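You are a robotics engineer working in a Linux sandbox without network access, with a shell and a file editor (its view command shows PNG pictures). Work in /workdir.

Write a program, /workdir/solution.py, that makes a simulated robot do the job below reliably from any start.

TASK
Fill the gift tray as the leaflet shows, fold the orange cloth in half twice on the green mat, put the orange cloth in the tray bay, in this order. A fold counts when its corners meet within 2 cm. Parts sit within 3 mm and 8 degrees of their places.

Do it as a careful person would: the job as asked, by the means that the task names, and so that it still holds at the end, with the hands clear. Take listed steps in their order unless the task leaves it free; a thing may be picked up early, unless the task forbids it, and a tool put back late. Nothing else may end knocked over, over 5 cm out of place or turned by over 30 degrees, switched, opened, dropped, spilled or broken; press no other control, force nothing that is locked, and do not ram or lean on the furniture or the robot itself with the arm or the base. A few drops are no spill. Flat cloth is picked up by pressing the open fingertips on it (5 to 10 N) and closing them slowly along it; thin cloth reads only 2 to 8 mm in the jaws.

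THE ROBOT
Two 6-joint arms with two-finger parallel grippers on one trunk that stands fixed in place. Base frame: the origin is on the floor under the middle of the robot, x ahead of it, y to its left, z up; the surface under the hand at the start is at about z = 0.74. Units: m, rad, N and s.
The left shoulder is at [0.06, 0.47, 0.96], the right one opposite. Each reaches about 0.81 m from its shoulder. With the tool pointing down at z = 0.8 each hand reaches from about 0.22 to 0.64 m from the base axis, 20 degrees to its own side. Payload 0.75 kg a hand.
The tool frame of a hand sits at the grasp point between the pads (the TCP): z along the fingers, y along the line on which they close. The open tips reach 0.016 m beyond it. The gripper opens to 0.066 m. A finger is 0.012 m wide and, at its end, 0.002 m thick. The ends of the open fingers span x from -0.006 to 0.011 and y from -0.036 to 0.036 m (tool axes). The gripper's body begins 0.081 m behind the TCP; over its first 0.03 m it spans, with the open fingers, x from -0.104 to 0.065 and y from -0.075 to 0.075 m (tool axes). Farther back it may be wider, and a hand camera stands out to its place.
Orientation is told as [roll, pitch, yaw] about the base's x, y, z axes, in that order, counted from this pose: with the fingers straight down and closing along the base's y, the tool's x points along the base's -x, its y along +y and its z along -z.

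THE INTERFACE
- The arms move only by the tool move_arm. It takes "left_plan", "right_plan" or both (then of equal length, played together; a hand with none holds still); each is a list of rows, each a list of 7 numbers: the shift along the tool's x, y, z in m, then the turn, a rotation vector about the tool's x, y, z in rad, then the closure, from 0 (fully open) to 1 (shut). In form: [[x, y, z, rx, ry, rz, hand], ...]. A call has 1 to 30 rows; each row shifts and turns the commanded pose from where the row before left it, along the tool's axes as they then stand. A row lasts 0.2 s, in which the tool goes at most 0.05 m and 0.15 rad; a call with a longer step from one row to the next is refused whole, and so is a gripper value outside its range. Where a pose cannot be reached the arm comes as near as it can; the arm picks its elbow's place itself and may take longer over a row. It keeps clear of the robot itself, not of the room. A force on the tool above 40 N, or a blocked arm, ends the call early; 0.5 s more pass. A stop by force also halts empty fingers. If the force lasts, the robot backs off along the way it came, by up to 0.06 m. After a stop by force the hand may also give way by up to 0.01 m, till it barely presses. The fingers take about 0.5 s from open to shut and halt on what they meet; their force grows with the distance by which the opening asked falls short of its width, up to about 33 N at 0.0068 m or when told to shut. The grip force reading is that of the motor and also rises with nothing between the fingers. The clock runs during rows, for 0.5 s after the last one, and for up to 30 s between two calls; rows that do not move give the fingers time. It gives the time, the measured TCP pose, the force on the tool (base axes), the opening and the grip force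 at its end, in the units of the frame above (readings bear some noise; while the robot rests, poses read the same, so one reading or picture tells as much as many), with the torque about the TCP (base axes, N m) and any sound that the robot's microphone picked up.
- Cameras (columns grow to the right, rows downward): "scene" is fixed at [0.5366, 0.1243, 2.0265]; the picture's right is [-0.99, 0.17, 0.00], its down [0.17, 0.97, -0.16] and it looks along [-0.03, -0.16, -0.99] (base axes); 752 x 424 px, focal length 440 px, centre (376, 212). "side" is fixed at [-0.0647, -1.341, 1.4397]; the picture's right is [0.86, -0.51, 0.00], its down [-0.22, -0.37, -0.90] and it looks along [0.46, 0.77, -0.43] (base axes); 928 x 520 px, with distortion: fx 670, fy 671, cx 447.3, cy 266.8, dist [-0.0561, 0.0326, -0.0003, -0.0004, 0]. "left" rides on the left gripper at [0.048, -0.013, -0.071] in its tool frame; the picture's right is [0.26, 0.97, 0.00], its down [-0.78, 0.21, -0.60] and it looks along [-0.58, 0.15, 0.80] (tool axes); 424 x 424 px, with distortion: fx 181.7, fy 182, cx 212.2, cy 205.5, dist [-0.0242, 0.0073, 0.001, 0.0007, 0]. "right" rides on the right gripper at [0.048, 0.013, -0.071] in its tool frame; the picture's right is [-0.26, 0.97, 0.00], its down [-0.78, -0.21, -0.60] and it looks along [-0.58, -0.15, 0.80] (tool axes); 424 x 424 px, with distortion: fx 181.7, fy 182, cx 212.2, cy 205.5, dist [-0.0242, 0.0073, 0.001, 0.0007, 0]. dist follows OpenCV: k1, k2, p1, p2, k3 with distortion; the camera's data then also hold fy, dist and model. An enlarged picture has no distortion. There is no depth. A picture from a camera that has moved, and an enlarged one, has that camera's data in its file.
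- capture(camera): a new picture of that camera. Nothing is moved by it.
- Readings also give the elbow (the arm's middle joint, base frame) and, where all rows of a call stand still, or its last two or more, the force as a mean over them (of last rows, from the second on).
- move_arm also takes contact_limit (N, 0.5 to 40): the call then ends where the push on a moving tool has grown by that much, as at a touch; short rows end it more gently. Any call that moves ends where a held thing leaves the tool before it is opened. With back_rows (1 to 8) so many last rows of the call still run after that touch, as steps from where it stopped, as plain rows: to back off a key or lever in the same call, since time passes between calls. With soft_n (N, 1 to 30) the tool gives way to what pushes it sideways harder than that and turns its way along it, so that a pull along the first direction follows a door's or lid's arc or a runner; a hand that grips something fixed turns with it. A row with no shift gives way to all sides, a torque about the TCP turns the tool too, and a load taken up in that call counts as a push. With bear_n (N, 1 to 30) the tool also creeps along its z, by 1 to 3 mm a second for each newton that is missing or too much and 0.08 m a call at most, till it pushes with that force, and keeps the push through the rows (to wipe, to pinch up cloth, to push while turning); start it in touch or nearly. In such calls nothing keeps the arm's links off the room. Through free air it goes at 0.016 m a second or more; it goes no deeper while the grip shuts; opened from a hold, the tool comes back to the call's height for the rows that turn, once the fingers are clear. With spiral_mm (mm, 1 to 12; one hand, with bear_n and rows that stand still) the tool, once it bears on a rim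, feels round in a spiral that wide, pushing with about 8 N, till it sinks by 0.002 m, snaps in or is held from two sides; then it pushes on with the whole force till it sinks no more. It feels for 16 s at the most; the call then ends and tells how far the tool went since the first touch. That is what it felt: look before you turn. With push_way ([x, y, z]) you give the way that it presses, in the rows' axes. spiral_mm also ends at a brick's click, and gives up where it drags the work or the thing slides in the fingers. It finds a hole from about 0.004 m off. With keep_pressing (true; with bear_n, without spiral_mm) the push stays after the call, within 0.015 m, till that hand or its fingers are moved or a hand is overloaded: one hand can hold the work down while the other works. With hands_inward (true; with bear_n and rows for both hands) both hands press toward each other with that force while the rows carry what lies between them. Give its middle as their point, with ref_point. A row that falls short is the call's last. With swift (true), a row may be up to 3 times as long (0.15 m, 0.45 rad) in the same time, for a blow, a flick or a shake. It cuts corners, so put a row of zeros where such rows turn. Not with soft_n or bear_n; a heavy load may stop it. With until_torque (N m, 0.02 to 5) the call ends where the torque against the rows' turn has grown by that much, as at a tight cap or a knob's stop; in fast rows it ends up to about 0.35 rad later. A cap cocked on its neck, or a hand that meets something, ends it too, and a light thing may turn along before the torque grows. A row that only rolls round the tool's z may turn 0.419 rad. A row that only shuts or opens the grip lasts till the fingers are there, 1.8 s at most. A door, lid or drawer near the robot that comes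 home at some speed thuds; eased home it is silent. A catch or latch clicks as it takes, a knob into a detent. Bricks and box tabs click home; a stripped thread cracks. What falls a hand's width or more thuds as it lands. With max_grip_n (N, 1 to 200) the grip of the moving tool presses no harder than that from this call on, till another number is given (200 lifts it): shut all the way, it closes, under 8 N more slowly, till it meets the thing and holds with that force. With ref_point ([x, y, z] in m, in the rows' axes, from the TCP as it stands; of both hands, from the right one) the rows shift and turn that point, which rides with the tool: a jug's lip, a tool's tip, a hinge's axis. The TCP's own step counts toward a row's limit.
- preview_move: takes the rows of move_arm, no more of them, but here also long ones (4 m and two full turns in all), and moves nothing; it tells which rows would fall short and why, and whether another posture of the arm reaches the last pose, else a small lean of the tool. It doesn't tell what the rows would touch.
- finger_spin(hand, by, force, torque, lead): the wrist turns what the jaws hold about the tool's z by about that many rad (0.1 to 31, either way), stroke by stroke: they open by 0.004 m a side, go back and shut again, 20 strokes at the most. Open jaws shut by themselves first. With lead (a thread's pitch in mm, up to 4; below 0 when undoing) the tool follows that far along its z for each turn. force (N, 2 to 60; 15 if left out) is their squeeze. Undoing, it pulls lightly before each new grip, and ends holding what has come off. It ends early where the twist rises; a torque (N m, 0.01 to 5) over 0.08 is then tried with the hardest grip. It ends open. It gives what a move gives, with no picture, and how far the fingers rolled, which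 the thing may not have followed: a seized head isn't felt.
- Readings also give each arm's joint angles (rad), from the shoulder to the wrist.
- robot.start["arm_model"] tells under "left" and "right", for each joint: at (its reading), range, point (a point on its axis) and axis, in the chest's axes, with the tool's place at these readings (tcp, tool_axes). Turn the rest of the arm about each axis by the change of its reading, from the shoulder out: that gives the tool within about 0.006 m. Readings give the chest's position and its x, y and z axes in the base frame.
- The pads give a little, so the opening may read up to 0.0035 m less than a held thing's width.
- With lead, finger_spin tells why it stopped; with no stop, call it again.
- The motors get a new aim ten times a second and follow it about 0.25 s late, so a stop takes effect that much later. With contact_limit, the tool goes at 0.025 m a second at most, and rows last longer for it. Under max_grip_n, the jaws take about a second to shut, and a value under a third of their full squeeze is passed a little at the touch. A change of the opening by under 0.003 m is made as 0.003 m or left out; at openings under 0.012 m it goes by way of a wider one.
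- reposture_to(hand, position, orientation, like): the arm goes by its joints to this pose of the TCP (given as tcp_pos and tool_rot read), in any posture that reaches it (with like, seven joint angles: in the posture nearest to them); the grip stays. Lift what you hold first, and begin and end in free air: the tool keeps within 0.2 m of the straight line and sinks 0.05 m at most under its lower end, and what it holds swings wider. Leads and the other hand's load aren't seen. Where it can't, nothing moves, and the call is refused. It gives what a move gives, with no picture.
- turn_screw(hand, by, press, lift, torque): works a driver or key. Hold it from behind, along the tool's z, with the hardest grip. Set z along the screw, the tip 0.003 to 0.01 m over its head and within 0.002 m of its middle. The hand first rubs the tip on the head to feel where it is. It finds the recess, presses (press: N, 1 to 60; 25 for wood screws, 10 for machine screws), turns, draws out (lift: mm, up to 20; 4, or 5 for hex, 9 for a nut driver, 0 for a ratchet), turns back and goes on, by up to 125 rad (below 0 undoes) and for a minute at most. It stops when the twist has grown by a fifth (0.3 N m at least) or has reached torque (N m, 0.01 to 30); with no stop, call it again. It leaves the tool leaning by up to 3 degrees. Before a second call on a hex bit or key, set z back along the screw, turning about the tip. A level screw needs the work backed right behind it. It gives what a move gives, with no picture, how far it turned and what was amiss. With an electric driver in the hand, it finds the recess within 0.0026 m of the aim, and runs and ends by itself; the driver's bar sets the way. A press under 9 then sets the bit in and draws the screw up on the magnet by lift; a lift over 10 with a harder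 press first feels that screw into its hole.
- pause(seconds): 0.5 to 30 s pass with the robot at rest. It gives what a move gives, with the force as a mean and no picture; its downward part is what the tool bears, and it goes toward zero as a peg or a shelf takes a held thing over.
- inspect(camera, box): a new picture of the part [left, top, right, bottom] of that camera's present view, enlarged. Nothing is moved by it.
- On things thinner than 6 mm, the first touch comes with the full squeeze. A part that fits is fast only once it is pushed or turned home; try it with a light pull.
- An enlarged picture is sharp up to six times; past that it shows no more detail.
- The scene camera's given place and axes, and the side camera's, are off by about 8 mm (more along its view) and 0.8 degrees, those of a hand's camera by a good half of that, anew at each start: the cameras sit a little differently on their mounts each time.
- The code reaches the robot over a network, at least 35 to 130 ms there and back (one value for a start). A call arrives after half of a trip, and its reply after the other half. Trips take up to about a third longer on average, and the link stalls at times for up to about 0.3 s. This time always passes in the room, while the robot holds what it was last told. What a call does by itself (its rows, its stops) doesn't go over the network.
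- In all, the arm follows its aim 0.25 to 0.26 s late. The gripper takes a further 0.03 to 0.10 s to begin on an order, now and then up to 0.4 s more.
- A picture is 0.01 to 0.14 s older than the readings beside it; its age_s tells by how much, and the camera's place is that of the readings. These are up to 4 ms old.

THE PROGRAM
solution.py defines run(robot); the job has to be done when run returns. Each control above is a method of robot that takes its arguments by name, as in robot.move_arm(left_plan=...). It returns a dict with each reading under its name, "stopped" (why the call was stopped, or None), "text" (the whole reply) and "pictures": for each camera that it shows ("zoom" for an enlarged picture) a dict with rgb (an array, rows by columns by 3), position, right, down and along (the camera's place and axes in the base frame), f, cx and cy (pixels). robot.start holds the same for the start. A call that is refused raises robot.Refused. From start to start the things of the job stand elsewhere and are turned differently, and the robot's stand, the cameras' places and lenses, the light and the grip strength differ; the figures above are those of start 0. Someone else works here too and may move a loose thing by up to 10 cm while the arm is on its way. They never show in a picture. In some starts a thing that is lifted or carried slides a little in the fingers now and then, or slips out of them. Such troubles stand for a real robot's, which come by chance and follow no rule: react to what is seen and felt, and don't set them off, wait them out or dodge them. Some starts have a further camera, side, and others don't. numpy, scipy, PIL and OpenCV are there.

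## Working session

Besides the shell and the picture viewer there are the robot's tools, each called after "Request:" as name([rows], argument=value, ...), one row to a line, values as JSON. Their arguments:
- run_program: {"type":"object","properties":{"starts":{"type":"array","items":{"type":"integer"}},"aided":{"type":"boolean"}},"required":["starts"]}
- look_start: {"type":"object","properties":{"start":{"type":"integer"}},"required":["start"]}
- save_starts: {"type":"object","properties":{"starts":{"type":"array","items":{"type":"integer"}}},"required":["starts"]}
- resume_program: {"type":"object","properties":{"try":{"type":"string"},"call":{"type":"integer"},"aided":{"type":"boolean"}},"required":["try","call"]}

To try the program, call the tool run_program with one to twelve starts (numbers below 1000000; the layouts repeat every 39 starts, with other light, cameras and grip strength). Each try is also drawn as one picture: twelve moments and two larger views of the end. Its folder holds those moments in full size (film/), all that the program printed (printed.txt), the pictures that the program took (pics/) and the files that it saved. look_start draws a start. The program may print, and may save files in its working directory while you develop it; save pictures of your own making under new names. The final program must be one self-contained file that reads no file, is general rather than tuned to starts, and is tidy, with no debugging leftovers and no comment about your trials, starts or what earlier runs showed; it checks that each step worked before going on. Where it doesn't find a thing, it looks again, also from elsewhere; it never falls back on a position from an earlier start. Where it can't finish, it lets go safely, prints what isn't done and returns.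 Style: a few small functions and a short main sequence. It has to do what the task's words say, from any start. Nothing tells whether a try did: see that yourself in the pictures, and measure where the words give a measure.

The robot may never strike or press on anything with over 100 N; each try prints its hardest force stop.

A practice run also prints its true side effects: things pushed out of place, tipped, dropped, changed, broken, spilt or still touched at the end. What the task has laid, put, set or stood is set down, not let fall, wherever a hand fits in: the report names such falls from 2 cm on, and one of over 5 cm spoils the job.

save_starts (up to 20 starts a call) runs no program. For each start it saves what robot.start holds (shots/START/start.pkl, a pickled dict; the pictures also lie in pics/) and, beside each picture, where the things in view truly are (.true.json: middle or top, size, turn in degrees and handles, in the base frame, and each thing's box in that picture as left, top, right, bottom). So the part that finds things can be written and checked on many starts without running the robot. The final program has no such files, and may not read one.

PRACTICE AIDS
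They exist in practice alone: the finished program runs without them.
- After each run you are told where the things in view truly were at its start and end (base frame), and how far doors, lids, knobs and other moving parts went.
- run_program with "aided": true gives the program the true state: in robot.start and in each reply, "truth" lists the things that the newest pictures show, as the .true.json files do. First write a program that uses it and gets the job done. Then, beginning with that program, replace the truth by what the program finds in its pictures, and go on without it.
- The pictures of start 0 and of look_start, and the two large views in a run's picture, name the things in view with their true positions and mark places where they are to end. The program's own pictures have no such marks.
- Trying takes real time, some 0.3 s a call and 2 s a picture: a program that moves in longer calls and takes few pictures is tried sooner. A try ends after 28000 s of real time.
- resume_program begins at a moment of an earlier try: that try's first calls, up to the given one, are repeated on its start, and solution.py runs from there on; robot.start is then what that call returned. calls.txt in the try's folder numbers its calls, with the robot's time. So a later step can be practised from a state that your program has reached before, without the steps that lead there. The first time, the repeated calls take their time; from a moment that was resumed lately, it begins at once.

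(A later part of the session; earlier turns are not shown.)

```bash
cd /workdir; for f in x2 x8 x18 x20 x23 x24 x25 x26 x27; do echo "#### $f"; cat $f.py; done
```

```text
#### x2
def together(paths,closure=None,**kw):
    return play({a:a.rows(p,a.closure if closure is None else closure) for a,p in paths.items()},**kw)
def both_go(goals,closure=None,step=.03,**kw):
    n=max(len(between(a.true(),g,step)) for a,g in goals.items())
    return together({a:between(a.true(),g,step,count=n) for a,g in goals.items()},closure,**kw)
TIP=pose((.0035,0,TIPS))
def tip_pose(p,yaw,tilt=0,roll=0):
    return tool_pose(p,yaw,tilt,roll)@inv(TIP)
def tip(a): return (a.true()@TIP)[:3,3]
def leaned(a,p,yaw,least=0,roll=0):
    for t in np.arange(least,45*DEG,DEG):
        T=tip_pose(p,yaw,t,roll)
        if a.stretch(T)<.58: break
    else: print('UNREACHABLE',a.side,np.round(p,2))
    return T
def pinch(x,G,opening=.066,f=7,n=12,cal=True,dwell=3):
    g0=1-opening/JAWS
    both_go({a:shifted(g,UP*.06) for a,g in G.items()},g0)
    for a in G: cal and x.calib(a,quiet=True)
    both_go({a:shifted(g,UP*.012) for a,g in G.items()},step=.015)
    both_go({a:shifted(g,UP*.002) for a,g in G.items()},step=.004)
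    play({a:a.still([g0]*4+[*np.repeat(g0+np.arange(1,7)*.05,dwell)]) for a in G},bear_n=f)
    play({a:a.still([*np.linspace(g0+.3,1,n)[1:],1]) for a in G},bear_n=f)
    for a in G: x.show(a,'shut',G[a])
def park(x): both_go({x.l:tool_pose([.25,.45,1.0],-30*DEG),x.r:tool_pose([.25,-.45,1.0],30*DEG)},step=.04)
def prep(x):
    c=x.C.mean(0)
    both_go({x.l:tool_pose(c+[-.1,.17,.2],-30*DEG),x.r:tool_pose([.33,-.3,.95],10*DEG)});x.calib(x.l,quiet=True);x.calib(x.r,quiet=True)
def fold1(x,f=6,opening=.066,inset=.028,ymid=.03,xe=.46,way=-1,roll=15*DEG):
    l,r=x.l,x.r;C=x.truth('start');u=unit(C[2]-C[1]);v=np.cross(UP,u);yaw=np.arctan2(u[1],u[0]);sg={l:1,r:-1}
    G={l:leaned(l,(C[0]+C[3])/2-v*inset,yaw-90*DEG,5*DEG),r:leaned(r,(C[1]+C[2])/2+v*inset,yaw+90*DEG,5*DEG)}
    pinch(x,G,opening,f);x.truth('shut');r.look([106,106,318,318]);l.look([106,106,318,318])
    if min(l.opening,r.opening)<.0005: return False
    both_go({a:shifted(a.true(),UP*.08) for a in G},step=.02)
    half=.17-inset-.002
    def at(a,px,h,ro=0): return leaned(a,[px,ymid+sg[a]*half,TABLE+h],-sg[a]*90*DEG,10*DEG,-ro*sg[a])
    both_go({a:at(a,xe-way*.02,.17) for a in G},step=.02);x.truth('hung');x.zoom('side',[xe,ymid,.78],.17)
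    both_go({a:at(a,xe+way*.075,.075,way*roll/2) for a in G},step=.015);x.zoom('side',[xe,ymid,.74],.17)
    both_go({a:at(a,xe+way*.155,.008,way*roll) for a in G},step=.015);x.zoom('side',[xe-.08,ymid,.74],.17)
    for a in G: x.show(a,'laid',at(a,xe+way*.155,.008,way*roll))
    play({a:a.still([.85,.7]) for a in G})
    both_go({a:at(a,xe+way*.19,.012,way*roll) for a in G},step=.01)
    both_go({a:at(a,xe+way*.18,.1,0) for a in G});park(x)
    C=x.truth('folded');c=[xe+way*.07,ymid,.74];x.zoom('scene',c,.19);x.zoom('side',c,.17)
    print('gaps',((C[0]-C[3])*1e3).round(),((C[1]-C[2])*1e3).round())
    return True
#### x8
def ws(G): return ' '.join('%.1f'%(a.opening*1e3) for a in G)
def down(x,G,g0):
    both_go({a:shifted(g,UP*.012) for a,g in G.items()},g0,step=.015)
    both_go({a:shifted(g,UP*.002) for a,g in G.items()},step=.004)
def close(G,g,n,**kw):
    play({a:a.still(np.linspace(a.closure,g,n+1)[1:]) for a in G},**kw)
def axes(C):
    u=unit(C[2]-C[1]+C[3]-C[0]);return u,np.cross(UP,u),np.arctan2(u[1],u[0])
def toward(a,p,yaw,lean=None,least=0,lim=.58):
    """tip at p, closing axis by yaw, leaning toward `lean` (heading) just enough to reach"""
    p=np.array(p,float)
    if lean is None: lean=np.arctan2(*(p-a.shoulder)[1::-1])
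    for t in np.arange(least,55*DEG,DEG):
        R=pose(rotvec=-t*np.array([-np.sin(lean),np.cos(lean),0]))
        T=pose(p)@R@tool_pose((0,0,0),yaw)@inv(TIP)
        if a.stretch(T)<lim: break
    return T
def ridge_pinch(x,off=0.,inset=.028,f=5):
    l,r=x.l,x.r;C=x.truth('start');u,v,yaw=axes(C)
    G={l:leaned(l,(C[2]+C[3])/2-u*inset+v*off,yaw),r:leaned(r,(C[0]+C[1])/2+u*inset+v*off,yaw)}
    both_go({a:shifted(g,UP*.09) for a,g in G.items()},0)
    for a in G: x.calib(a,quiet=True)
    down(x,G,0)
    close(G,0,4,bear_n=f);x.truth('pressed');x.zoom('side',C.mean(0),.17)
    close(G,.3,6,bear_n=f);r.look([106,106,318,318])
    close(G,1,12,bear_n=f)
    for a in G: x.show(a,'shut',G[a])
    C=x.truth('shut');r.look([106,106,318,318]);x.zoom('side',C.mean(0),.17)
    print('lengths near',[round(1e3*abs((C[i]-tip(r))@v)) for i in (0,1)],'far',[round(1e3*abs((C[i]-tip(l))@v)) for i in (3,2)])
    return G,yaw
def hang_lay(x,yaw,turn,centre,half,way=-1,H=.17,L=.155):
    """spine direction goes from yaw to turn; left hand at +spine end"""
    l,r=x.l,x.r;sg={l:1,r:-1};G=[l,r]
    both_go({a:shifted(a.true(),UP*.08) for a in G},step=.02)
    c0=(tip(l)+tip(r))/2
    def at(a,c,ang,h,half=half):
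        d=np.array([np.cos(ang),np.sin(ang),0]);return toward(a,np.r_[c[:2],TABLE+h]+sg[a]*half*d,ang)
    n=way*np.array([np.sin(turn),-np.cos(turn),0]);centre=np.r_[centre,0]
    start=centre-n*.02
    both_go({a:at(a,c0,yaw,H+.01) for a in G},step=.02)
    k=max(3,int(abs(turn-yaw)/.1))
    together({a:[at(a,c0+(start-c0)*t,yaw+(turn-yaw)*t,H+.01) for t in np.linspace(0,1,k+1)[1:]] for a in G})
    both_go({a:at(a,start,turn,H) for a in G})
    x.truth('hung');x.zoom('side',np.r_[centre[:2],.78],.17);print('held',ws(G))
    both_go({a:at(a,centre+n*.075,turn,.075) for a in G},step=.015);x.zoom('side',np.r_[centre[:2],.74],.17)
    both_go({a:at(a,centre+n*L,turn,.008) for a in G},step=.015)
    for a in G: x.show(a,'laid',at(a,centre+n*L,turn,.008))
    play({a:a.still([.85,.7]) for a in G})
    both_go({a:at(a,centre+n*(L+.035),turn,.012) for a in G},step=.01)
    both_go({a:at(a,centre+n*(L+.025),turn,.1) for a in G});park(x)
    C=x.truth('folded');c=np.r_[(centre+n*.07)[:2],.74];x.zoom('scene',c,.19);x.zoom('side',c,.17)
    return C
#### x18
def tuck(x,G,w0,w1,f=4,n=6):
    g0,g1=1-w0/JAWS,1-w1/JAWS
    both_go({a:shifted(g,UP*.05) for a,g in G.items()},g0)
    down(x,G,g0);close(G,g0,3,bear_n=f);close(G,g1,n,bear_n=f)
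    for a in G: pass
    both_go({a:shifted(G[a],UP*.012) for a in G},step=.005)
    close(G,min(g1,.55),2);both_go({a:shifted(G[a],UP*.09) for a in G})
def see(x,tag,r=.18,parked=True):
    parked and park(x);C=x.truth(tag);c=C.mean(0)
    if 'fold' in tag: c=np.array([t for t in x.robot.capture(camera='scene')['truth'] if t['name']=='orange cloth'][0]['centre'])
    x.zoom('scene',c,r);x.zoom('side',c,r*.85)
def light(x,G,w0=.04,h=.003):
    g0=1-w0/JAWS
    both_go({a:shifted(g,UP*.09) for a,g in G.items()},g0)
    for a in G: x.calib(a,[x.mat,x.tray],quiet=True)
    both_go({a:shifted(g,UP*(h+.012)) for a,g in G.items()},step=.015)
    both_go({a:shifted(g,UP*h) for a,g in G.items()},step=.004)
    close(G,1,8)
    for a in G: x.show(a,'light',G[a])
def hang(x,turn,centre,half,way,H=.18,L=.165,least=0,tag=''):
    l,r=x.l,x.r;sg={l:1,r:-1};G=[l,r]
    both_go({a:shifted(a.true(),UP*.08) for a in G},step=.02)
    c0=(tip(l)+tip(r))/2;d=tip(l)-tip(r);yaw=np.arctan2(d[1],d[0]);half=half or np.linalg.norm(d)/2
    def at(a,c,ang,h):
        d=np.array([np.cos(ang),np.sin(ang),0]);p=np.r_[c[:2],TABLE+h]+sg[a]*half*d
        if least: return leaned(a,p,ang+(np.pi if a is l else 0),least)
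        return toward(a,p,ang-(np.pi if a is l else 0))
    n=way*np.array([np.sin(turn),-np.cos(turn),0]);centre=np.r_[centre,0]
    start=centre-n*.105
    both_go({a:at(a,c0,yaw,H+.01) for a in G},step=.02)
    k=max(3,int(abs(turn-yaw)/.09))
    together({a:[at(a,c0+(start-c0)*t,yaw+(turn-yaw)*t,H+.01) for t in np.linspace(0,1,k+1)[1:]] for a in G})
    both_go({a:at(a,start,turn,H) for a in G})
    x.truth('hung');x.zoom('side',np.r_[start[:2],.78],.17);print('held',ws(G));x.cp('hung')
    both_go({a:at(a,start+n*.095,turn,.08) for a in G},step=.015)
    both_go({a:at(a,start+n*(L+.02),turn,.008) for a in G},step=.015)
    for a in G: x.show(a,'laid',at(a,start+n*(L+.02),turn,.008))
    x.zoom('side',np.r_[centre[:2],.74],.17)
    play({a:a.still([.85,.7]) for a in G})
    both_go({a:at(a,start+n*(L+.02),turn,.1) for a in G})
def pressed(x,G,w0=.046,f=3,cal=True):
    g0=1-w0/JAWS
    both_go({a:shifted(g,UP*.09) for a,g in G.items()},g0)
    for a in G: cal and x.calib(a,[x.mat,x.tray],quiet=True)
    down(x,G,g0);close(G,g0,3,bear_n=f);close(G,1,8,bear_n=f)
    if max(a.opening for a in G)>.006: close(G,1,4,bear_n=f)
    for a in G: pass
    return min(a.opening for a in G)>.0007
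class Pair:
    def __init__(s,x,half=None,least=0):
        s.x=x;l,r=x.l,x.r;s.sg={l:1,r:-1};d=tip(l)-tip(r);s.c=(tip(l)+tip(r))/2;s.ang=np.arctan2(d[1],d[0]);s.half=half or np.linalg.norm(d[:2])/2;s.least=least;s.h=s.c[2]-TABLE;s.roll=0
    def at(s,a,c,ang,h,roll):
        d=np.array([np.cos(ang),np.sin(ang),0]);p=np.r_[c[:2],TABLE+h]+s.sg[a]*s.half*d;yaw=ang-np.pi*(s.sg[a]>0)
        R=pose(rotvec=d*roll)@tool_pose((0,0,0),yaw,s.least);lean=np.arctan2(*(p-a.shoulder)[1::-1])
        for t in np.arange(0,55*DEG,DEG):
            T=pose(p)@pose(rotvec=-t*np.array([-np.sin(lean),np.cos(lean),0]))@R@inv(TIP)
            if a.stretch(T)<.58: break
        return T
    def go(s,*ways,step=.015):
        P={a:[] for a in s.sg}
        for c,ang,h,roll in ways:
            k=int(max(np.hypot(np.linalg.norm(c[:2]-s.c[:2]),h-s.h)/step,abs(ang-s.ang)/.09,abs(roll-s.roll)/.09))+1
            for t in np.linspace(0,1,k+1)[1:]:
                for a in P: P[a].append(s.at(a,s.c[:2]+(c[:2]-s.c[:2])*t,s.ang+(ang-s.ang)*t,s.h+(h-s.h)*t,s.roll+(roll-s.roll)*t))
            s.c,s.ang,s.h,s.roll=c,ang,h,roll
        together(P)
def gaps(C,n,pairs):
    d=np.cross(UP,n);return ' '.join('(%d,%d,%d)'%tuple(np.round(np.array([(C[i]-C[j])@n,(C[i]-C[j])@d,(C[i]-C[j])[2]])*1e3)) for i,j in pairs)
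def crease1(x,w1=.015):
    l,r=x.l,x.r;C=x.truth('start');u,v,yaw=axes(C);c=C.mean(0);c[2]=TABLE
    g=leaned(l,c+v*.025,yaw-90*DEG);l.go(shifted(g,UP*.09));x.calib(l,quiet=True)
    tuck(x,{l:g},.05,w1);C=x.truth('tucked');C[:,2]=TABLE
    G={l:leaned(l,(C[0]+C[3])/2-v*.018,yaw-90*DEG),r:leaned(r,(C[1]+C[2])/2+v*.018,yaw+90*DEG)}
    return pressed(x,G)
#### x20
def topcal(x):
    F=Fit(x.b,x.top.first,x.top,[x.cloth,x.mat,x.tray],[x.tray]);F.keep()
def topmap(x,c,r=.24):
    cam=x.top.pose(x.b);c=np.r_[c[:2],TABLE]
    v=x.top.look(box_round(x.top.first,cam,c+r*Oblong.CORNERS));n=int(r*1000)
    gx,gy=np.meshgrid(np.arange(-n,n),np.arange(-n,n),indexing='ij');P=c+np.stack([gx,gy,0*gx+4],-1)*MM
    rgb=v.colours(v.project(carry(inv(cam@inv(x.top.first.stated)@v.stated),P)))
    m=(rgb[...,0]>1.15*rgb[...,1]+5).astype(np.uint8);m=cv2.morphologyEx(cv2.morphologyEx(m,cv2.MORPH_CLOSE,np.ones((5,5))),cv2.MORPH_OPEN,np.ones((5,5)))
    k,lab,st,_=cv2.connectedComponentsWithStats(m);m=lab==1+st[1:,4].argmax()
    P=P[m];P[:,2]=TABLE
    return P
def extent(P,m,v):
    d=P-m;t=(d@v)[abs(d@np.cross(UP,v))<.008];return m+v*np.percentile(t,99.7),m+v*np.percentile(t,.3)
LAY=[(0,.158),(.06,.125),(.135,.07),(.195,.02),(.215,.006)]
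def lay(P,s0,n,turn,way=LAY,roll=0,step=.012):
    P.go(*[(s0+n*s,turn,h,roll*min(1,s/.15)) for s,h in way],step=step)
def fold_1(x,mode,roll=0):
    l,r=x.l,x.r;topcal(x);C=x.truth('start');u,v,yaw=axes(C);c=C.mean(0);c[2]=TABLE
    g=leaned(l,c+v*.02,yaw-90*DEG);l.go(shifted(g,UP*.09));x.calib(l,quiet=True)
    tuck(x,{l:g},.05,.008);park(x);C=x.truth('tucked');C[:,2]=TABLE
    A,B=extent(topmap(x,c),C.mean(0),v);print('crease',np.linalg.norm(A-B).round(3))
    G={l:leaned(l,A-v*.022,yaw-90*DEG),r:leaned(r,B+v*.022,yaw+90*DEG)}
    if mode=='light': light(x,G,.042,.001)
    else: pressed(x,G,.042,2)
    if min(a.opening for a in G)<.0007: return False
    P=Pair(x);ins=(A-tip(l))@v+(tip(r)-B)@v;print('half',P.half,(.34-ins)/2);P.half=(.34-ins)/2+.001
    turn=15*DEG;n=-np.array([np.sin(turn),-np.cos(turn),0]);s0=np.array([.445,.05,0])-n*.125
    P.go((P.c,P.ang,.19,0),(s0,turn,.19,0),step=.025);C=x.truth('hung');print(ws(P.sg));x.zoom('side',s0+UP*.8,.17)
    lay(P,s0,n,turn,roll=roll);close(P.sg,.7,2);both_go({a:shifted(a.true(),UP*.08+n*.02) for a in P.sg});see(x,'fold1');print('FOLD1',gaps(x.C,n,((0,3),(1,2))),ws(P.sg));x.cp('fold1')
    return True
def strip(x):
    C=x.C;A,B=(C[0]+C[3])/2,(C[1]+C[2])/2;u=A-B;u[2]=0;u=unit(u);v=np.cross(UP,u);m=(A+B)/2;m[2]=TABLE
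    S,E=extent(topmap(x,m+v*.07),m,v);print('strip',np.linalg.norm(S-E).round(3))
    return S,E,u,v,np.arctan2(u[1],u[0])
def fold_2(x,mode,roll=0):
    l,r=x.l,x.r;S,E,u,v,yaw=strip(x)
    if 'tuck' in mode:
        tuck(x,{l:leaned(l,S*.4+E*.6,yaw-90*DEG,10*DEG)},.05,.01);see(x,'tuck2 fold');S,E,u,v,yaw=strip(x)
    G={l:leaned(l,S-v*.022,yaw-90*DEG,28*DEG),r:leaned(r,E+v*.022,yaw+90*DEG,28*DEG)}
    if 'light' in mode: light(x,G,.044,.001)
    else: pressed(x,G,.044 if 'tuck' in mode else .05,3)
    x.zoom('side',(S+E)/2,.14)
    if min(a.opening for a in G)<.0007: return False
    P=Pair(x,least=28*DEG);P.half+=.003;turn=90*DEG;n=np.array([1.,0,0]);s0=np.array([.31,.04,0])
    P.go((P.c,P.ang,.19,0),(s0,turn,.19,0),step=.025);C=x.truth('hung');print(ws(P.sg));x.zoom('side',s0+UP*.8,.14);x.cp('hung2')
    lay(P,s0,n,turn,roll=roll);close(P.sg,.7,2);both_go({a:shifted(a.true(),UP*.08+n*.02) for a in P.sg});see(x,'fold2',.13)
    print('FOLD2',gaps(x.C,n,((0,3),(1,2),(0,1),(3,2))),'max',round(1e3*max(np.linalg.norm(a-b) for a in x.C for b in x.C)));x.cp('fold2')
#### x23
def fin(x,w0=.036):
    l=x.l;A,B=(np.r_[p[:2],TABLE] for p in x.v['ends']);y0=90*DEG
    l.go(tool_pose(A+UP*.15,y0/2));light(x,{l:tip_pose(A,y0)},w0,.002)
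    x.v['sw']=(0,0,.004,0);x.cp('fin')
    return l.opening>.0007
def sw(x,*ways,tag=True):
    """ways: angle deg, radius change mm, height mm, yaw lead deg"""
    l=x.l;A,B=(np.r_[p[:2],TABLE] for p in x.v['ends']);O=(A+B)/2;R=np.linalg.norm(A-B)/2;path=[]
    for w in ways:
        w=np.array([w[0]*DEG,w[1]*MM,w[2]*MM,w[3]*DEG]);s=np.array(x.v['sw'])
        k=int(max(np.linalg.norm((w-s)[:3]*(R,1,1))/.011,abs(w[0]+w[3]-s[0]-s[3])/.09))+1
        for t in np.linspace(0,1,k+1)[1:]:
            a,dr,h,ld=s+(w-s)*t;rr=np.sqrt((R+dr)**2-(h-.008)**2)
            path.append(toward(l,O+rr*np.array([np.sin(a),np.cos(a),0])+UP*h,90*DEG-a-ld))
        x.v['sw']=tuple(w)
    l.play(l.rows(path,1))
    if tag: rep(x,str(ways[-1]))
def rep(x,tag):
    C=x.truth();d=(C-C[1])*1e3
    print(tag,'C1 %d,%d'%tuple(C[1,:2]*1e3),' '.join('C%d(%d,%d,%d)'%(i,*d[i].round()) for i in(2,3,0)),'max',round(1e3*max(np.linalg.norm(a-b) for a in C for b in C)))
def letgo(x,a,pics=True):
    close([a],.7,2);a.go(shifted(a.true(),UP*.08));park(x);rep(x,'let go')
    c=np.array([t for t in x.robot.capture(camera='scene')['truth'] if t['name']=='orange cloth'][0]['centre'])
    if pics: x.zoom('scene',c,.13);x.zoom('side',c,.11)
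    x.cp('let go')
def spine_at(x,y):
    P=topmap(x,[.39,y,0],.15);return np.percentile(P[abs(P[:,1]-y)<.01,0],.3),np.percentile(P[:,1],[1,99])
def rehang(x,t=.5,w0=.05,inside=.014,H=.19,to=None,way=LAY,f=3):
    r=x.r;B=np.r_[x.v['ends'][1][:2],TABLE];_,(y0,y1)=spine_at(x,B[1]+.06);y=y0+(y1-y0)*t;xs,_=spine_at(x,y);print('spine',round(xs,3),round(y0,3),round(y1,3))
    pressed(x,{r:leaned(r,[xs+inside,y,TABLE],90*DEG)},w0,f);rep(x,'pinched');x.zoom('side',[xs+.06,y,TABLE],.11);x.cp('pinched')
    p=tip(r);r.play(r.rows([leaned(r,p+np.array([.12*s**1.5,0,H*s]),90*DEG) for s in np.linspace(0,1,16)[1:]],1));rep(x,'hung');x.zoom('side',tip(r)-UP*.07,.13);x.cp('hung')
    n=np.array([-1.,0,0]);s0=np.array([XS+way[-1][0],y-.02,0]) if to is None else np.array(to);r.go(tip_pose(s0+UP*(TABLE+H),90*DEG))
    one_lay(x,r,s0,n,90*DEG,way);rep(x,'laid');letgo(x,r)
def corner_O(x):
    P=topmap(x,[.39,.0,0],.15);d=unit(np.array([-1.,1,0]));k=P@d>np.percentile(P@d,99.7);return P[k].mean(0),d
def path_to(a,ways,yaw,step=.012,roll=0):
    p=tip(a);path=[]
    for q in ways:
        q=np.array(q,float)+UP*TABLE
        path+=[toward(a,p+(q-p)*t,yaw) for t in np.linspace(0,1,int(np.linalg.norm(q-p)/step)+2)[1:]];p=q
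    a.play(a.rows(path,a.closure))
def by_corner(x,inside=.02,w0=.06):
    r=x.r;O,d=corner_O(x);p=O-d*inside;print('O',O.round(3));yaw=135*DEG-np.pi*0
    yaw=-45*DEG
    pressed(x,{r:toward(r,p,yaw)},w0,2);rep(x,'pinched');x.zoom('side',p+[.05,-.05,0],.11);x.cp('pinched')
    p=tip(r)*(1,1,0);path_to(r,[p-d*.03+UP*.1,p-d*.1+UP*.18,p-d*.19+UP*.25],yaw);rep(x,'hung');x.zoom('side',tip(r)-UP*.12,.17);x.cp('hung')
    path_to(r,[p-d*.19+UP*.22,p-d*.11+UP*.16,p-d*.04+UP*.08,p+d*.0+UP*.02,p+d*.02+UP*.008],yaw);rep(x,'laid');letgo(x,r)
def rolled(x,t=.5,w0=.05,inside=.008,roll=8,H=.19,f=3):
    r=x.r;B=np.r_[x.v['ends'][1][:2],TABLE];_,(y0,y1)=spine_at(x,B[1]+.06);y=y0+(y1-y0)*t;xs,_=spine_at(x,y)
    G=leaned(r,[xs+inside,y,TABLE+w0/2*np.sin(roll*DEG)],90*DEG,0,-roll*DEG);print('finger heights',[carry(G,[0,s*w0/2,TIPS]).round(4) for s in(1,-1)])
    pressed(x,{r:G},w0,f);rep(x,'pinched');x.zoom('side',[xs+.06,y,TABLE],.11);x.cp('pinched')
    p=tip(r);r.play(r.rows([leaned(r,p+np.array([.12*s**1.5,0,H*s]),90*DEG) for s in np.linspace(0,1,16)[1:]],1));rep(x,'hung');x.zoom('side',tip(r)-UP*.07,.13);x.cp('hung')
    n=np.array([-1.,0,0]);s0=np.array([XS+.215,y-.02,0]);r.go(tip_pose(s0+UP*(TABLE+H),90*DEG))
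    one_lay(x,r,s0,n,90*DEG,LAY);rep(x,'laid');letgo(x,r)
#### x24
def fin2(x,w0=.036):
    l=x.l;A,B=(np.r_[p[:2],TABLE] for p in x.v['ends'])
    l.go(tool_pose([.33,.1,.92],-60*DEG));light(x,{l:leaned(l,B,-90*DEG)},w0,.002)
    x.v['sw']=(0,0,.004,0);x.cp('fin')
    return l.opening>.0007
def sw2(x,*ways,tag=True):
    l=x.l;A,B=(np.r_[p[:2],TABLE] for p in x.v['ends']);O=(A+B)/2;R=np.linalg.norm(A-B)/2;path=[]
    for w in ways:
        w=np.array([w[0]*DEG,w[1]*MM,w[2]*MM,w[3]*DEG]);s=np.array(x.v['sw'])
        k=int(max(np.linalg.norm((w-s)[:3]*(R,1,1))/.011,abs(w[0]+w[3]-s[0]-s[3])/.09))+1
        for t in np.linspace(0,1,k+1)[1:]:
            a,dr,h,ld=s+(w-s)*t;rr=np.sqrt((R+dr)**2-(h-.008)**2)
            path.append(toward(l,O+rr*np.array([np.sin(a),-np.cos(a),0])+UP*h,-90*DEG+a+ld,-90*DEG+min(a,60*DEG)))
        x.v['sw']=tuple(w)
    l.play(l.rows(path,1))
    if tag: rep(x,str(ways[-1]))
def rep(x,tag):
    C=x.truth();d=(C-C[0])*1e3
    print(tag,'C0 %d,%d'%tuple(C[0,:2]*1e3),' '.join('C%d(%d,%d,%d)'%(i,*d[i].round()) for i in(3,2,1)),'max',round(1e3*max(np.linalg.norm(a-b) for a in C for b in C)))
def by_loop(x,t=.5,w0=.05,inside=.012,f=2,H=.07,mode='pressed'):
    r=x.r;P=topmap(x,[.39,YS+.08,0],.15);x0,x1=np.percentile(P[:,0],[2,98]);px=x0+(x1-x0)*t;y0=np.percentile(P[abs(P[:,0]-px)<.01,1],.3)
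    G=leaned(r,[px,y0+inside,TABLE],0);print('loop',round(px,3),round(y0,3),'pitch',round(np.arccos(-G[2,2])/DEG))
    if mode=='pressed': pressed(x,{r:G},w0,f)
    else: light(x,{r:G},w0,.001)
    rep(x,'pinched');x.zoom('side',[px,y0+.05,TABLE],.11);x.cp('pinched')
    p=tip(r);G=r.true();r.go(shifted(G,UP*H),step=.012);rep(x,'lifted');x.zoom('side',[px,y0+.03,TABLE+.02],.11)
    r.go(shifted(G,UP*H+[0,-.08,0]),step=.012);rep(x,'dragged');r.go(shifted(G,UP*.006+[0,-.13,0]),step=.012);rep(x,'laid');letgo(x,r)
#### x25
def sw3(x,a,*ways,tag=True):
    """hand a holds its own end; ways: angle deg, radius change mm, height mm, yaw lead deg"""
    A,B=(np.r_[p[:2],TABLE] for p in x.v['ends']);O=(A+B)/2;R=np.linalg.norm(A-B)/2;path=[];sg=1 if a is x.l else -1
    for w in ways:
        w=np.array([w[0]*DEG,w[1]*MM,w[2]*MM,w[3]*DEG]);s=np.array(x.v.get('sw',(0,0,.006,0)))
        k=int(max(np.linalg.norm((w-s)[:3]*(R,1,1))/.011,abs(w[0]+w[3]-s[0]-s[3])/.09))+1
        for t in np.linspace(0,1,k+1)[1:]:
            an,dr,h,ld=s+(w-s)*t;rr=np.sqrt((R+dr)**2-(h-.008)**2)
            path.append(toward(a,O+rr*np.array([np.sin(an),sg*np.cos(an),0])+UP*h,sg*(90*DEG-an-ld),-sg*90*DEG+sg*min(np.pi-an,45*DEG)))
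        x.v['sw']=tuple(w)
    a.play(a.rows(path,1))
    if tag: rep(x,str(ways[-1]),a)
def rep(x,tag,a=None):
    if a: x.v['ord']=(1,2,3,0) if a is x.l else (0,3,2,1)
    o=x.v.get('ord',(0,3,2,1));C=x.truth();d=(C-C[o[0]])*1e3*(1,1 if o[0]==0 else -1,1)
    print(tag,'bottom %d,%d'%tuple(C[o[0],:2]*1e3),' '.join('(%d,%d,%d)'%(*d[i].round(),) for i in o[1:]),'max',round(1e3*max(np.linalg.norm(a-b) for a in C for b in C)))
class Pair2(Pair):
    yaws={'left':1,'right':-1}
    def at(s,a,c,ang,h,roll):
        d=np.array([np.cos(ang),np.sin(ang),0]);p=np.r_[c[:2],TABLE+h]+s.sg[a]*s.half*d
        return toward(a,p,ang-np.pi*(s.yaws[a.side]<0))
def fold_1k(x,keep,taut=.002):
    l,r=x.l,x.r;topcal(x);C=x.truth();u,v,yaw=axes(C);c=C.mean(0);c[2]=TABLE
    g=leaned(l,c+v*.02,yaw-90*DEG);l.go(shifted(g,UP*.09));x.calib(l,quiet=True)
    tuck(x,{l:g},.05,.008);park(x);C=x.truth();C[:,2]=TABLE
    A,B=extent(topmap(x,c),C.mean(0),v);s=1 if keep is l else -1
    both_go({l:tool_pose([.3,.35,.95],yaw+s*45*DEG),r:tool_pose([.3,-.3,.95],yaw+s*45*DEG)})
    G={l:toward(l,A-v*.022,yaw+s*90*DEG,yaw-90*DEG),r:toward(r,B+v*.022,yaw+s*90*DEG,yaw+90*DEG)}
    pressed(x,G,.042,2)
    if min(a.opening for a in G)<.0007: return False
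    P=Pair2(x);P.yaws={'left':s,'right':s};ins=(A-tip(l))@v+(tip(r)-B)@v;P.half=(.34-ins)/2+taut
    turn=90*DEG;n=np.array([-1.,0,0]);s0=np.array([XS,YS,0])-n*.215
    P.go((P.c,P.ang,.19,0),(s0,turn,.19,0),step=.025)
    lay(P,s0,n,turn);x.v['ends']=[tip(l),tip(r)];o=r if keep is l else l
    close([o],.7,2);o.go(shifted(o.true(),UP*.08+n*.01));o.go(tool_pose([.25,.45*-s,1.0],s*30*DEG),step=.04)
    print('FOLD1',gaps(x.truth(),n,((3,0),(2,1))));x.cp('fold1')
    return True
#### x26
def edges(x,tag):
    C=x.truth();L=lambda i,j:round(1e3*np.linalg.norm(C[i]-C[j]))
    print(tag,'bottom',L(0,1),'top',L(3,2),'left',((C[3]-C[0])*1e3).round(),'right',((C[2]-C[1])*1e3).round(),'hands %.0f'%(1e3*np.linalg.norm(tip(x.l)-tip(x.r))),'Fy',x.l.force[1],x.r.force[1],ws([x.l,x.r]))
def grip1(x,s=1):
    l,r=x.l,x.r;topcal(x);C=x.truth();u,v,yaw=axes(C);c=C.mean(0);c[2]=TABLE
    g=leaned(l,c+v*.02,yaw-90*DEG);l.go(shifted(g,UP*.09));x.calib(l,quiet=True)
    tuck(x,{l:g},.05,.008);park(x);C=x.truth();C[:,2]=TABLE
    A,B=extent(topmap(x,c),C.mean(0),v)
    both_go({l:tool_pose([.3,.35,.95],yaw+s*45*DEG),r:tool_pose([.3,-.3,.95],yaw+s*45*DEG)})
    G={l:toward(l,A-v*.022,yaw+s*90*DEG,yaw-90*DEG),r:toward(r,B+v*.022,yaw+s*90*DEG,yaw+90*DEG)}
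    pressed(x,G,.042,2);x.v['ins']=(A-tip(l))@v+(tip(r)-B)@v;edges(x,'pinched');x.cp('pinched')
def hang1(x,taut,ys,way=LAY,pic=False,s=1):
    P=Pair2(x);P.yaws={'left':s,'right':s};P.half=(.34-x.v['ins'])/2+taut
    turn=90*DEG;n=np.array([-1.,0,0]);s0=np.array([XS,ys,0])-n*way[-1][0]
    P.go((P.c,P.ang,.06,0),(P.c*.5+s0*.5,P.ang,.19,0),(s0,turn,.19,0),step=.025);pic and x.zoom('side',s0+UP*.82,.17)
    lay(P,s0,n,turn,way);edges(x,'   laid');pic and x.zoom('side',[XS+.07,ys,TABLE],.17);x.v['ends']=[tip(x.l),tip(x.r)]
def away(x,a):
    close([a],.7,2);a.go(shifted(a.true(),UP*.08));a.go(tool_pose([.25,.45*(1 if a is x.l else -1),1.0],0),step=.04)
#### x27
XS,YS=.45,.02
LAY2=[(0,.158),(.05,.125),(.115,.07),(.17,.02),(.19,.006)]
def grip2(x):
    l,r=x.l,x.r;topcal(x);C=x.truth();u,v,yaw=axes(C);c=C.mean(0);c[2]=TABLE
    g=leaned(l,c+v*.02,yaw-90*DEG);l.go(shifted(g,UP*.09));x.calib(l,quiet=True)
    tuck(x,{l:g},.05,.008);park(x);C=x.truth();C[:,2]=TABLE
    A,B=extent(topmap(x,c),C.mean(0),v)
    G={l:leaned(l,A-v*.022,yaw-90*DEG),r:leaned(r,B+v*.022,yaw+90*DEG)}
    pressed(x,G,.042,2);x.v['ins']=(A-tip(l))@v+(tip(r)-B)@v;x.cp('pinched')
def hang2(x,taut=-.003,way=LAY2,skew=0):
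    P=Pair(x);P.half=(.34-x.v['ins'])/2+taut
    turn=90*DEG;n=np.array([1.,0,0]);s0=np.array([XS,YS,0])-n*way[-1][0]
    P.go((P.c,P.ang,.06,0),(P.c*.5+s0*.5,P.ang,.19,0),(s0,turn,.19,0),step=.025)
    lay(P,s0,n,turn,way);edges(x,'   laid');x.v['ends']=[tip(x.l),tip(x.r)];x.v['sw']=(0,0,.006,0)
def fin_pose(x,an,dr,h,ld):
    A,B=(np.r_[p[:2],TABLE] for p in x.v['ends']);O=(A+B)/2;R=np.linalg.norm(A-B)/2;rr=np.sqrt((R+dr)**2-(h-.008)**2)
    return toward(x.r,O+rr*np.array([-np.sin(an),-np.cos(an),0])+UP*h,90*DEG-an-ld)
def sw4(x,*ways,tag=True):
    a=x.r;path=[]
    for w in ways:
        w=np.array([w[0]*DEG,w[1]*MM,w[2]*MM,w[3]*DEG]);s=np.array(x.v['sw'])
        k=int(max(np.linalg.norm((w-s)[:3]*(.145,1,1))/.011,abs(w[0]+w[3]-s[0]-s[3])/.09))+1
        path+=[fin_pose(x,*(s+(w-s)*t)) for t in np.linspace(0,1,k+1)[1:]]
        x.v['sw']=tuple(w)
    a.play(a.rows(path,1))
    if a.reply['stopped']: print(a.reply['stopped'][:100])
    if tag: rep(x,str(ways[-1]))
def rep(x,tag,a=None):
    C=x.truth();d=(C-C[3])*1e3
    print(tag,'bottom %d,%d'%tuple(C[3,:2]*1e3),' '.join('(%d,%d,%d)'%(*d[i].round(),) for i in (0,1,2)),'max',round(1e3*max(np.linalg.norm(a-b) for a in C for b in C)))
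```

```bash
cd /workdir; wc -c x*r.py x21.py x22.py; cat x21.py x22.py
```

```text
 1726 x10r.py
 1112 x11r.py
 1359 x12r.py
  913 x13r.py
 1258 x14r.py
 1048 x15r.py
 1551 x16r.py
 1271 x17r.py
  735 x18r.py
 1036 x19r.py
  192 x20r.py
   65 x21r.py
  137 x2r.py
 1838 x3r.py
 1174 x4r.py
  172 x5r.py
 2211 x6r.py
  903 x7r.py
  270 x8r.py
 1508 x9r.py
  382 xr.py
 5058 x21.py
 3315 x22.py
29234 total
def mid(x,back=.168):
    C=x.C;A,B=(C[0]+C[3])/2,(C[1]+C[2])/2;u=A-B;u[2]=0;u=unit(u);v=np.cross(UP,u);m=B+u*back;m[2]=TABLE
    S,E=extent(topmap(x,m+v*.07),m,v);print('strip',np.linalg.norm(S-E).round(3),'len',np.linalg.norm(A-B).round(3))
    return S,E,u,v,np.arctan2(u[1],u[0])
def spread(x,n,tag):
    print(tag,gaps(x.C,n,((0,1),(3,1),(2,1))),'max',round(1e3*max(np.linalg.norm(a-b) for a in x.C for b in x.C)))
def one_lay(x,a,s0,n,yaw,way=LAY,roll=0,z0=0):
    path=[];p=tip(a);pts=[(0,p[2]-TABLE-z0)]+list(way)
    for (s1,h1),(s2,h2) in zip(pts,pts[1:]):
        k=int(np.hypot(s2-s1,h2-h1)/.012)+1
        for t in np.linspace(0,1,k+1)[1:]:
            s,h=s1+(s2-s1)*t,h1+(h2-h1)*t
            path.append(pose(np.r_[(s0+n*s)[:2],TABLE+h+z0])@pose(rotvec=np.cross(UP,n)*roll*min(1,s/.15))@tool_pose((0,0,0),yaw)@inv(TIP))
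    a.play(a.rows(path,a.closure))
def fold_2one(x,tucks,at,w0,way=-1):
    l,r=x.l,x.r;x.truth('start');S,E,u,v,yaw=mid(x)
    for t,a0,a1 in tucks:
        tuck(x,{r:leaned(r,S+(E-S)*t,yaw+90*DEG)},a0,a1);x.truth('tucked');x.zoom('side',(S+E)/2,.14)
    pressed(x,{r:leaned(r,S+(E-S)*at,yaw+90*DEG)},w0,3);x.truth('pinched');x.zoom('side',(S+E)/2,.14)
    p=tip(r);r.go(shifted(r.true(),UP*.1),step=.015);x.zoom('side',p+UP*.04,.14)
    r.go(shifted(r.true(),UP*.09),step=.015)
    n=np.array([0,way,0.]);s0=np.array([.42,.06,0])-n*.13
    r.go(tip_pose(s0+UP*(TABLE+.19),0));x.truth('hung');x.zoom('side',s0+UP*.8,.14);x.cp('hung2')
    one_lay(x,r,s0,n,0);x.zoom('side',s0+n*.14+UP*TABLE,.13);close([r],.7,2);r.go(shifted(r.true(),UP*.08+n*.02));see(x,'fold2',.13);spread(x,n,'FOLD2');x.cp('fold2')
def along(x,u,tag):
    C=x.truth();d=C@u;v=np.cross(UP,u)
    print(tag,'inner len %d outer len %d | outer short far %d near %d | across far %d near %d'%tuple(1e3*np.array([d[0]-d[1],d[3]-d[2],d[0]-d[3],d[2]-d[1],(C[0]-C[3])@v,(C[1]-C[2])@v])))
def finish2(x,way=1,roll=0,grow=.003,lay_way=None):
    l,r=x.l,x.r
    if min(l.opening,r.opening)<.0007: print('EMPTY');return
    P=Pair(x,least=28*DEG);P.half+=grow;turn=90*DEG;n=np.array([way,0,0.]);s0=np.array([.31 if way>0 else .53,.04,0])
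    P.go((P.c,P.ang,.19,0),(s0,turn,.19,0),step=.025);C=x.truth();print('hung z',((C[:,2]-TABLE)*1e3).round(),ws(P.sg));x.zoom('side',s0+UP*.84,.13);x.cp('hung2')
    lay(P,s0,n,turn,lay_way or LAY,roll=roll);close(P.sg,.7,2);both_go({a:shifted(a.true(),UP*.08+n*.02) for a in P.sg});see(x,'fold2',.13);spread(x,n,'FOLD2');x.cp('fold2')
def fold_2seq(x,lift=.025,inl=.022,inr=.03,w0=.048,f=3):
    l,r=x.l,x.r;x.truth('start');S,E,u,v,yaw=mid(x);along(x,u,'flat');g0=1-w0/JAWS;m=(S+E)/2
    G={l:leaned(l,S-v*inl,yaw-90*DEG,28*DEG),r:leaned(r,E+v*inr,yaw+90*DEG,28*DEG)}
    both_go({a:shifted(g,UP*.09) for a,g in G.items()},g0)
    for a in G: x.calib(a,[x.mat,x.tray],quiet=True)
    down(x,G,g0);close([r],g0,3,bear_n=f,keep_pressing=True);close([l],g0,3,bear_n=f);close([l],1,8,bear_n=f)
    if l.opening>.006: close([l],1,4,bear_n=f)
    along(x,u,'left shut');x.zoom('side',m,.11)
    l.go(shifted(G[l],UP*lift),step=.01);l.go(shifted(G[l],UP*lift));along(x,u,'left up');x.zoom('side',m,.11)
    close([r],1,10,bear_n=f)
    if r.opening>.006: close([r],1,4,bear_n=f)
    along(x,u,'right shut');x.zoom('side',m,.11)
    for a in G: x.show(a,'shut',G[a])
    both_go({a:shifted(g,UP*(lift+.02)) for a,g in G.items()},step=.01);along(x,u,'lifted');x.zoom('side',m,.11)
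def walk(x,steps,w1=.004,back=.168):
    r=x.l;x.truth('start');S,E,u,v,yaw=mid(x,back);along(x,u,'flat');m=(S+E)/2
    r.go(shifted(leaned(r,m,yaw-90*DEG,10*DEG),UP*.09));x.calib(r,[x.mat,x.tray],quiet=True)
    for d,w0,h in steps:
        g=leaned(r,S-v*d,yaw-90*DEG,10*DEG);g0=1-w0/JAWS
        r.go(shifted(g,UP*.035),g0);r.go(shifted(g,UP*.014),step=.01);r.go(shifted(g,UP*max(h,.002)),step=.004)
        if h<0: close([r],g0,3,bear_n=-h);close([r],1-w1/JAWS,7,bear_n=-h);r.go(shifted(g,UP*.012),step=.005)
        else: close([r],1-w1/JAWS,6)
        x.show(r,'step',g);close([r],.65,2);r.go(shifted(g,UP*.05));along(x,u,'walk %d'%(d*1e3));x.zoom('side',m,.09)
    x.v=dict(S=S,E=E,u=u,v=v,yaw=yaw);x.cp('walked')
def take2(x,w0=.034,h=.002,inl=.022,inr=.025):
    l,r=x.l,x.r;S,E,u,v,yaw=(x.v[k] for k in('S','E','u','v','yaw'))
    G={l:leaned(l,S-v*inl,yaw-90*DEG,28*DEG),r:leaned(r,E+v*inr,yaw+90*DEG,28*DEG)}
    light(x,G,w0,h);along(x,u,'taken');x.zoom('side',(S+E)/2,.09)
    both_go({a:shifted(g,UP*.05) for a,g in G.items()},step=.01);along(x,u,'lifted');x.zoom('side',(S+E)/2+UP*.02,.09)
def iron(x):
    r=x.l;x.truth('start');S,E,u,v,yaw=mid(x);along(x,u,'flat');m=(S+E)/2
    r.go(shifted(leaned(r,m,yaw-90*DEG,10*DEG),UP*.09));x.calib(r,[x.mat,x.tray],quiet=True)
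    for d,t in ((.02,1),(.02,25),(.065,1)):
        g=leaned(r,E+v*d+u*.046,yaw-90*DEG,10*DEG)
        r.go(shifted(g,UP*.05),.85);down(x,{r:g},.85);close([r],.85,3,bear_n=4);close([r],.05,10,bear_n=4);x.robot.pause(seconds=t);along(x,u,'spread');x.zoom('side',m+u*.04,.1)
        r.go(shifted(g,UP*.09));x.truth('free');along(x,u,'free');x.zoom('side',m+u*.04,.1)
XS,YS=.32,.12
def fold_1y(x,roll=0):
    l,r=x.l,x.r;topcal(x);C=x.truth('start');u,v,yaw=axes(C);c=C.mean(0);c[2]=TABLE
    g=leaned(l,c+v*.02,yaw-90*DEG);l.go(shifted(g,UP*.09));x.calib(l,quiet=True)
    tuck(x,{l:g},.05,.008);park(x);C=x.truth();C[:,2]=TABLE
    A,B=extent(topmap(x,c),C.mean(0),v)
    G={l:leaned(l,A-v*.022,yaw-90*DEG),r:leaned(r,B+v*.022,yaw+90*DEG)}
    pressed(x,G,.042,2)
    if min(a.opening for a in G)<.0007: return False
    P=Pair(x);ins=(A-tip(l))@v+(tip(r)-B)@v;P.half=(.34-ins)/2+.002
    turn=90*DEG;n=np.array([-1.,0,0]);s0=np.array([XS,YS,0])-n*.215
    P.go((P.c,P.ang,.19,0),(s0,turn,.19,0),step=.025)
    lay(P,s0,n,turn,roll=roll);x.v['ends']=[tip(l),tip(r)];x.cp('laid1');close(P.sg,.7,2);both_go({a:shifted(a.true(),UP*.08+n*.01) for a in P.sg});see(x,'fold1');print('FOLD1',gaps(x.C,n,((0,3),(1,2))));x.cp('fold1')
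    return True
def flip(x,spin,H=.14,off=.006,w0=.036):
    l=x.l;A,B=(np.r_[p[:2],TABLE] for p in x.v['ends']);y0=90*DEG if spin else -90*DEG
    l.go(tool_pose(A+UP*.15,y0/2));G={l:tip_pose(A,y0)};light(x,G,w0,.002)
    if l.opening<.0007: return False
    B=B+[off,0,0];path=[]
    for t in np.linspace(0,1,41)[1:]:
        p=A+(B-A)*(1-np.cos(t*np.pi))/2+UP*(.008+H*np.sin(t*np.pi))
        path.append(toward(l,p,y0-spin*np.pi*t))
    l.play(l.rows(path[:20],1));x.zoom('side',(A+B)/2+[.07,0,.03],.17);l.play(l.rows(path[20:],1));x.zoom('side',A*.25+B*.75+[.07,0,0],.13);x.cp('over')
    close([l],.7,2);l.go(shifted(l.true(),UP*.08));see(x,'flip fold',.14);x.cp('flipped')
    return True
def double(x,w0=.046,inset=.025,f=3,way=-1,roll=0):
    l,r=x.l,x.r;B=np.r_[x.v['ends'][1][:2],TABLE];e=np.array([0,1.,0])
    O,Z=extent(topmap(x,B+[.07,.07,0]),B+[.008,0,0],e);print('double spine',O.round(3),Z.round(3))
    G={l:leaned(l,O-e*inset,-90*DEG,24*DEG),r:leaned(r,B+[.004,0,0],90*DEG,24*DEG)}
    pressed(x,G,w0,f);x.zoom('side',(O+Z)/2+[.05,0,0],.12)
    if min(l.opening,r.opening)<.0007: print('EMPTY');return
    P=Pair(x,least=24*DEG);P.half+=.002;turn=90*DEG;n=np.array([way,0,0.]);s0=np.array([XS+.215 if way<0 else .28,0,0])
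    P.go((P.c+[.06,0,0],P.ang,.1,0),(P.c+[.1,0,0],P.ang,.19,0),(s0,turn,.19,0),step=.025);C=x.truth('hung');x.zoom('side',s0+UP*.82,.13);x.cp('hung2')
    lay(P,s0,n,turn,roll=roll);x.v['ends2']=[tip(l),tip(r)];close(P.sg,.7,2);both_go({a:shifted(a.true(),UP*.08+n*.01) for a in P.sg});see(x,'fold2',.13);spread(x,n,'FOLD2');x.cp('fold2')
def swing(x,H=.04,w0=.036,end=180,shrink=0,pics=(.25,.5,.75),lead=0,pin=False):
    l,r=x.l,x.r;A,B=(np.r_[p[:2],TABLE] for p in x.v['ends']);y0=90*DEG
    l.go(tool_pose(A+UP*.15,y0/2));G={l:tip_pose(A,y0)};light(x,G,w0,.002)
    if l.opening<.0007: return False
    O=(A+B)/2;R=np.linalg.norm(A-B)/2;path=[];N=48
    for t in np.linspace(0,1,N+1)[1:]:
        a=t*end*DEG;h=.008+(H-.008)*min(1,t/.1,(1-t)/.1);rr=np.sqrt((R-shrink*np.sin(t*np.pi))**2-(h-.008)**2)
        path.append(toward(l,O+rr*np.array([np.sin(a),np.cos(a),0])+UP*h,y0-a-lead*np.sin(t*np.pi)))
    k0=0
    for k in [int(N*p) for p in pics]+[N]:
        l.play(l.rows(path[k0:k],1));k0=k;x.truth('swing %d'%k);x.zoom('side',O+[.08,-.02,.02],.16)
    x.cp('over');close([l],.7,2);l.go(shifted(l.true(),UP*.08));see(x,'flip fold',.14);spread(x,np.array([0,-1.,0]),'FOLD2');x.cp('flipped')
    return True
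```

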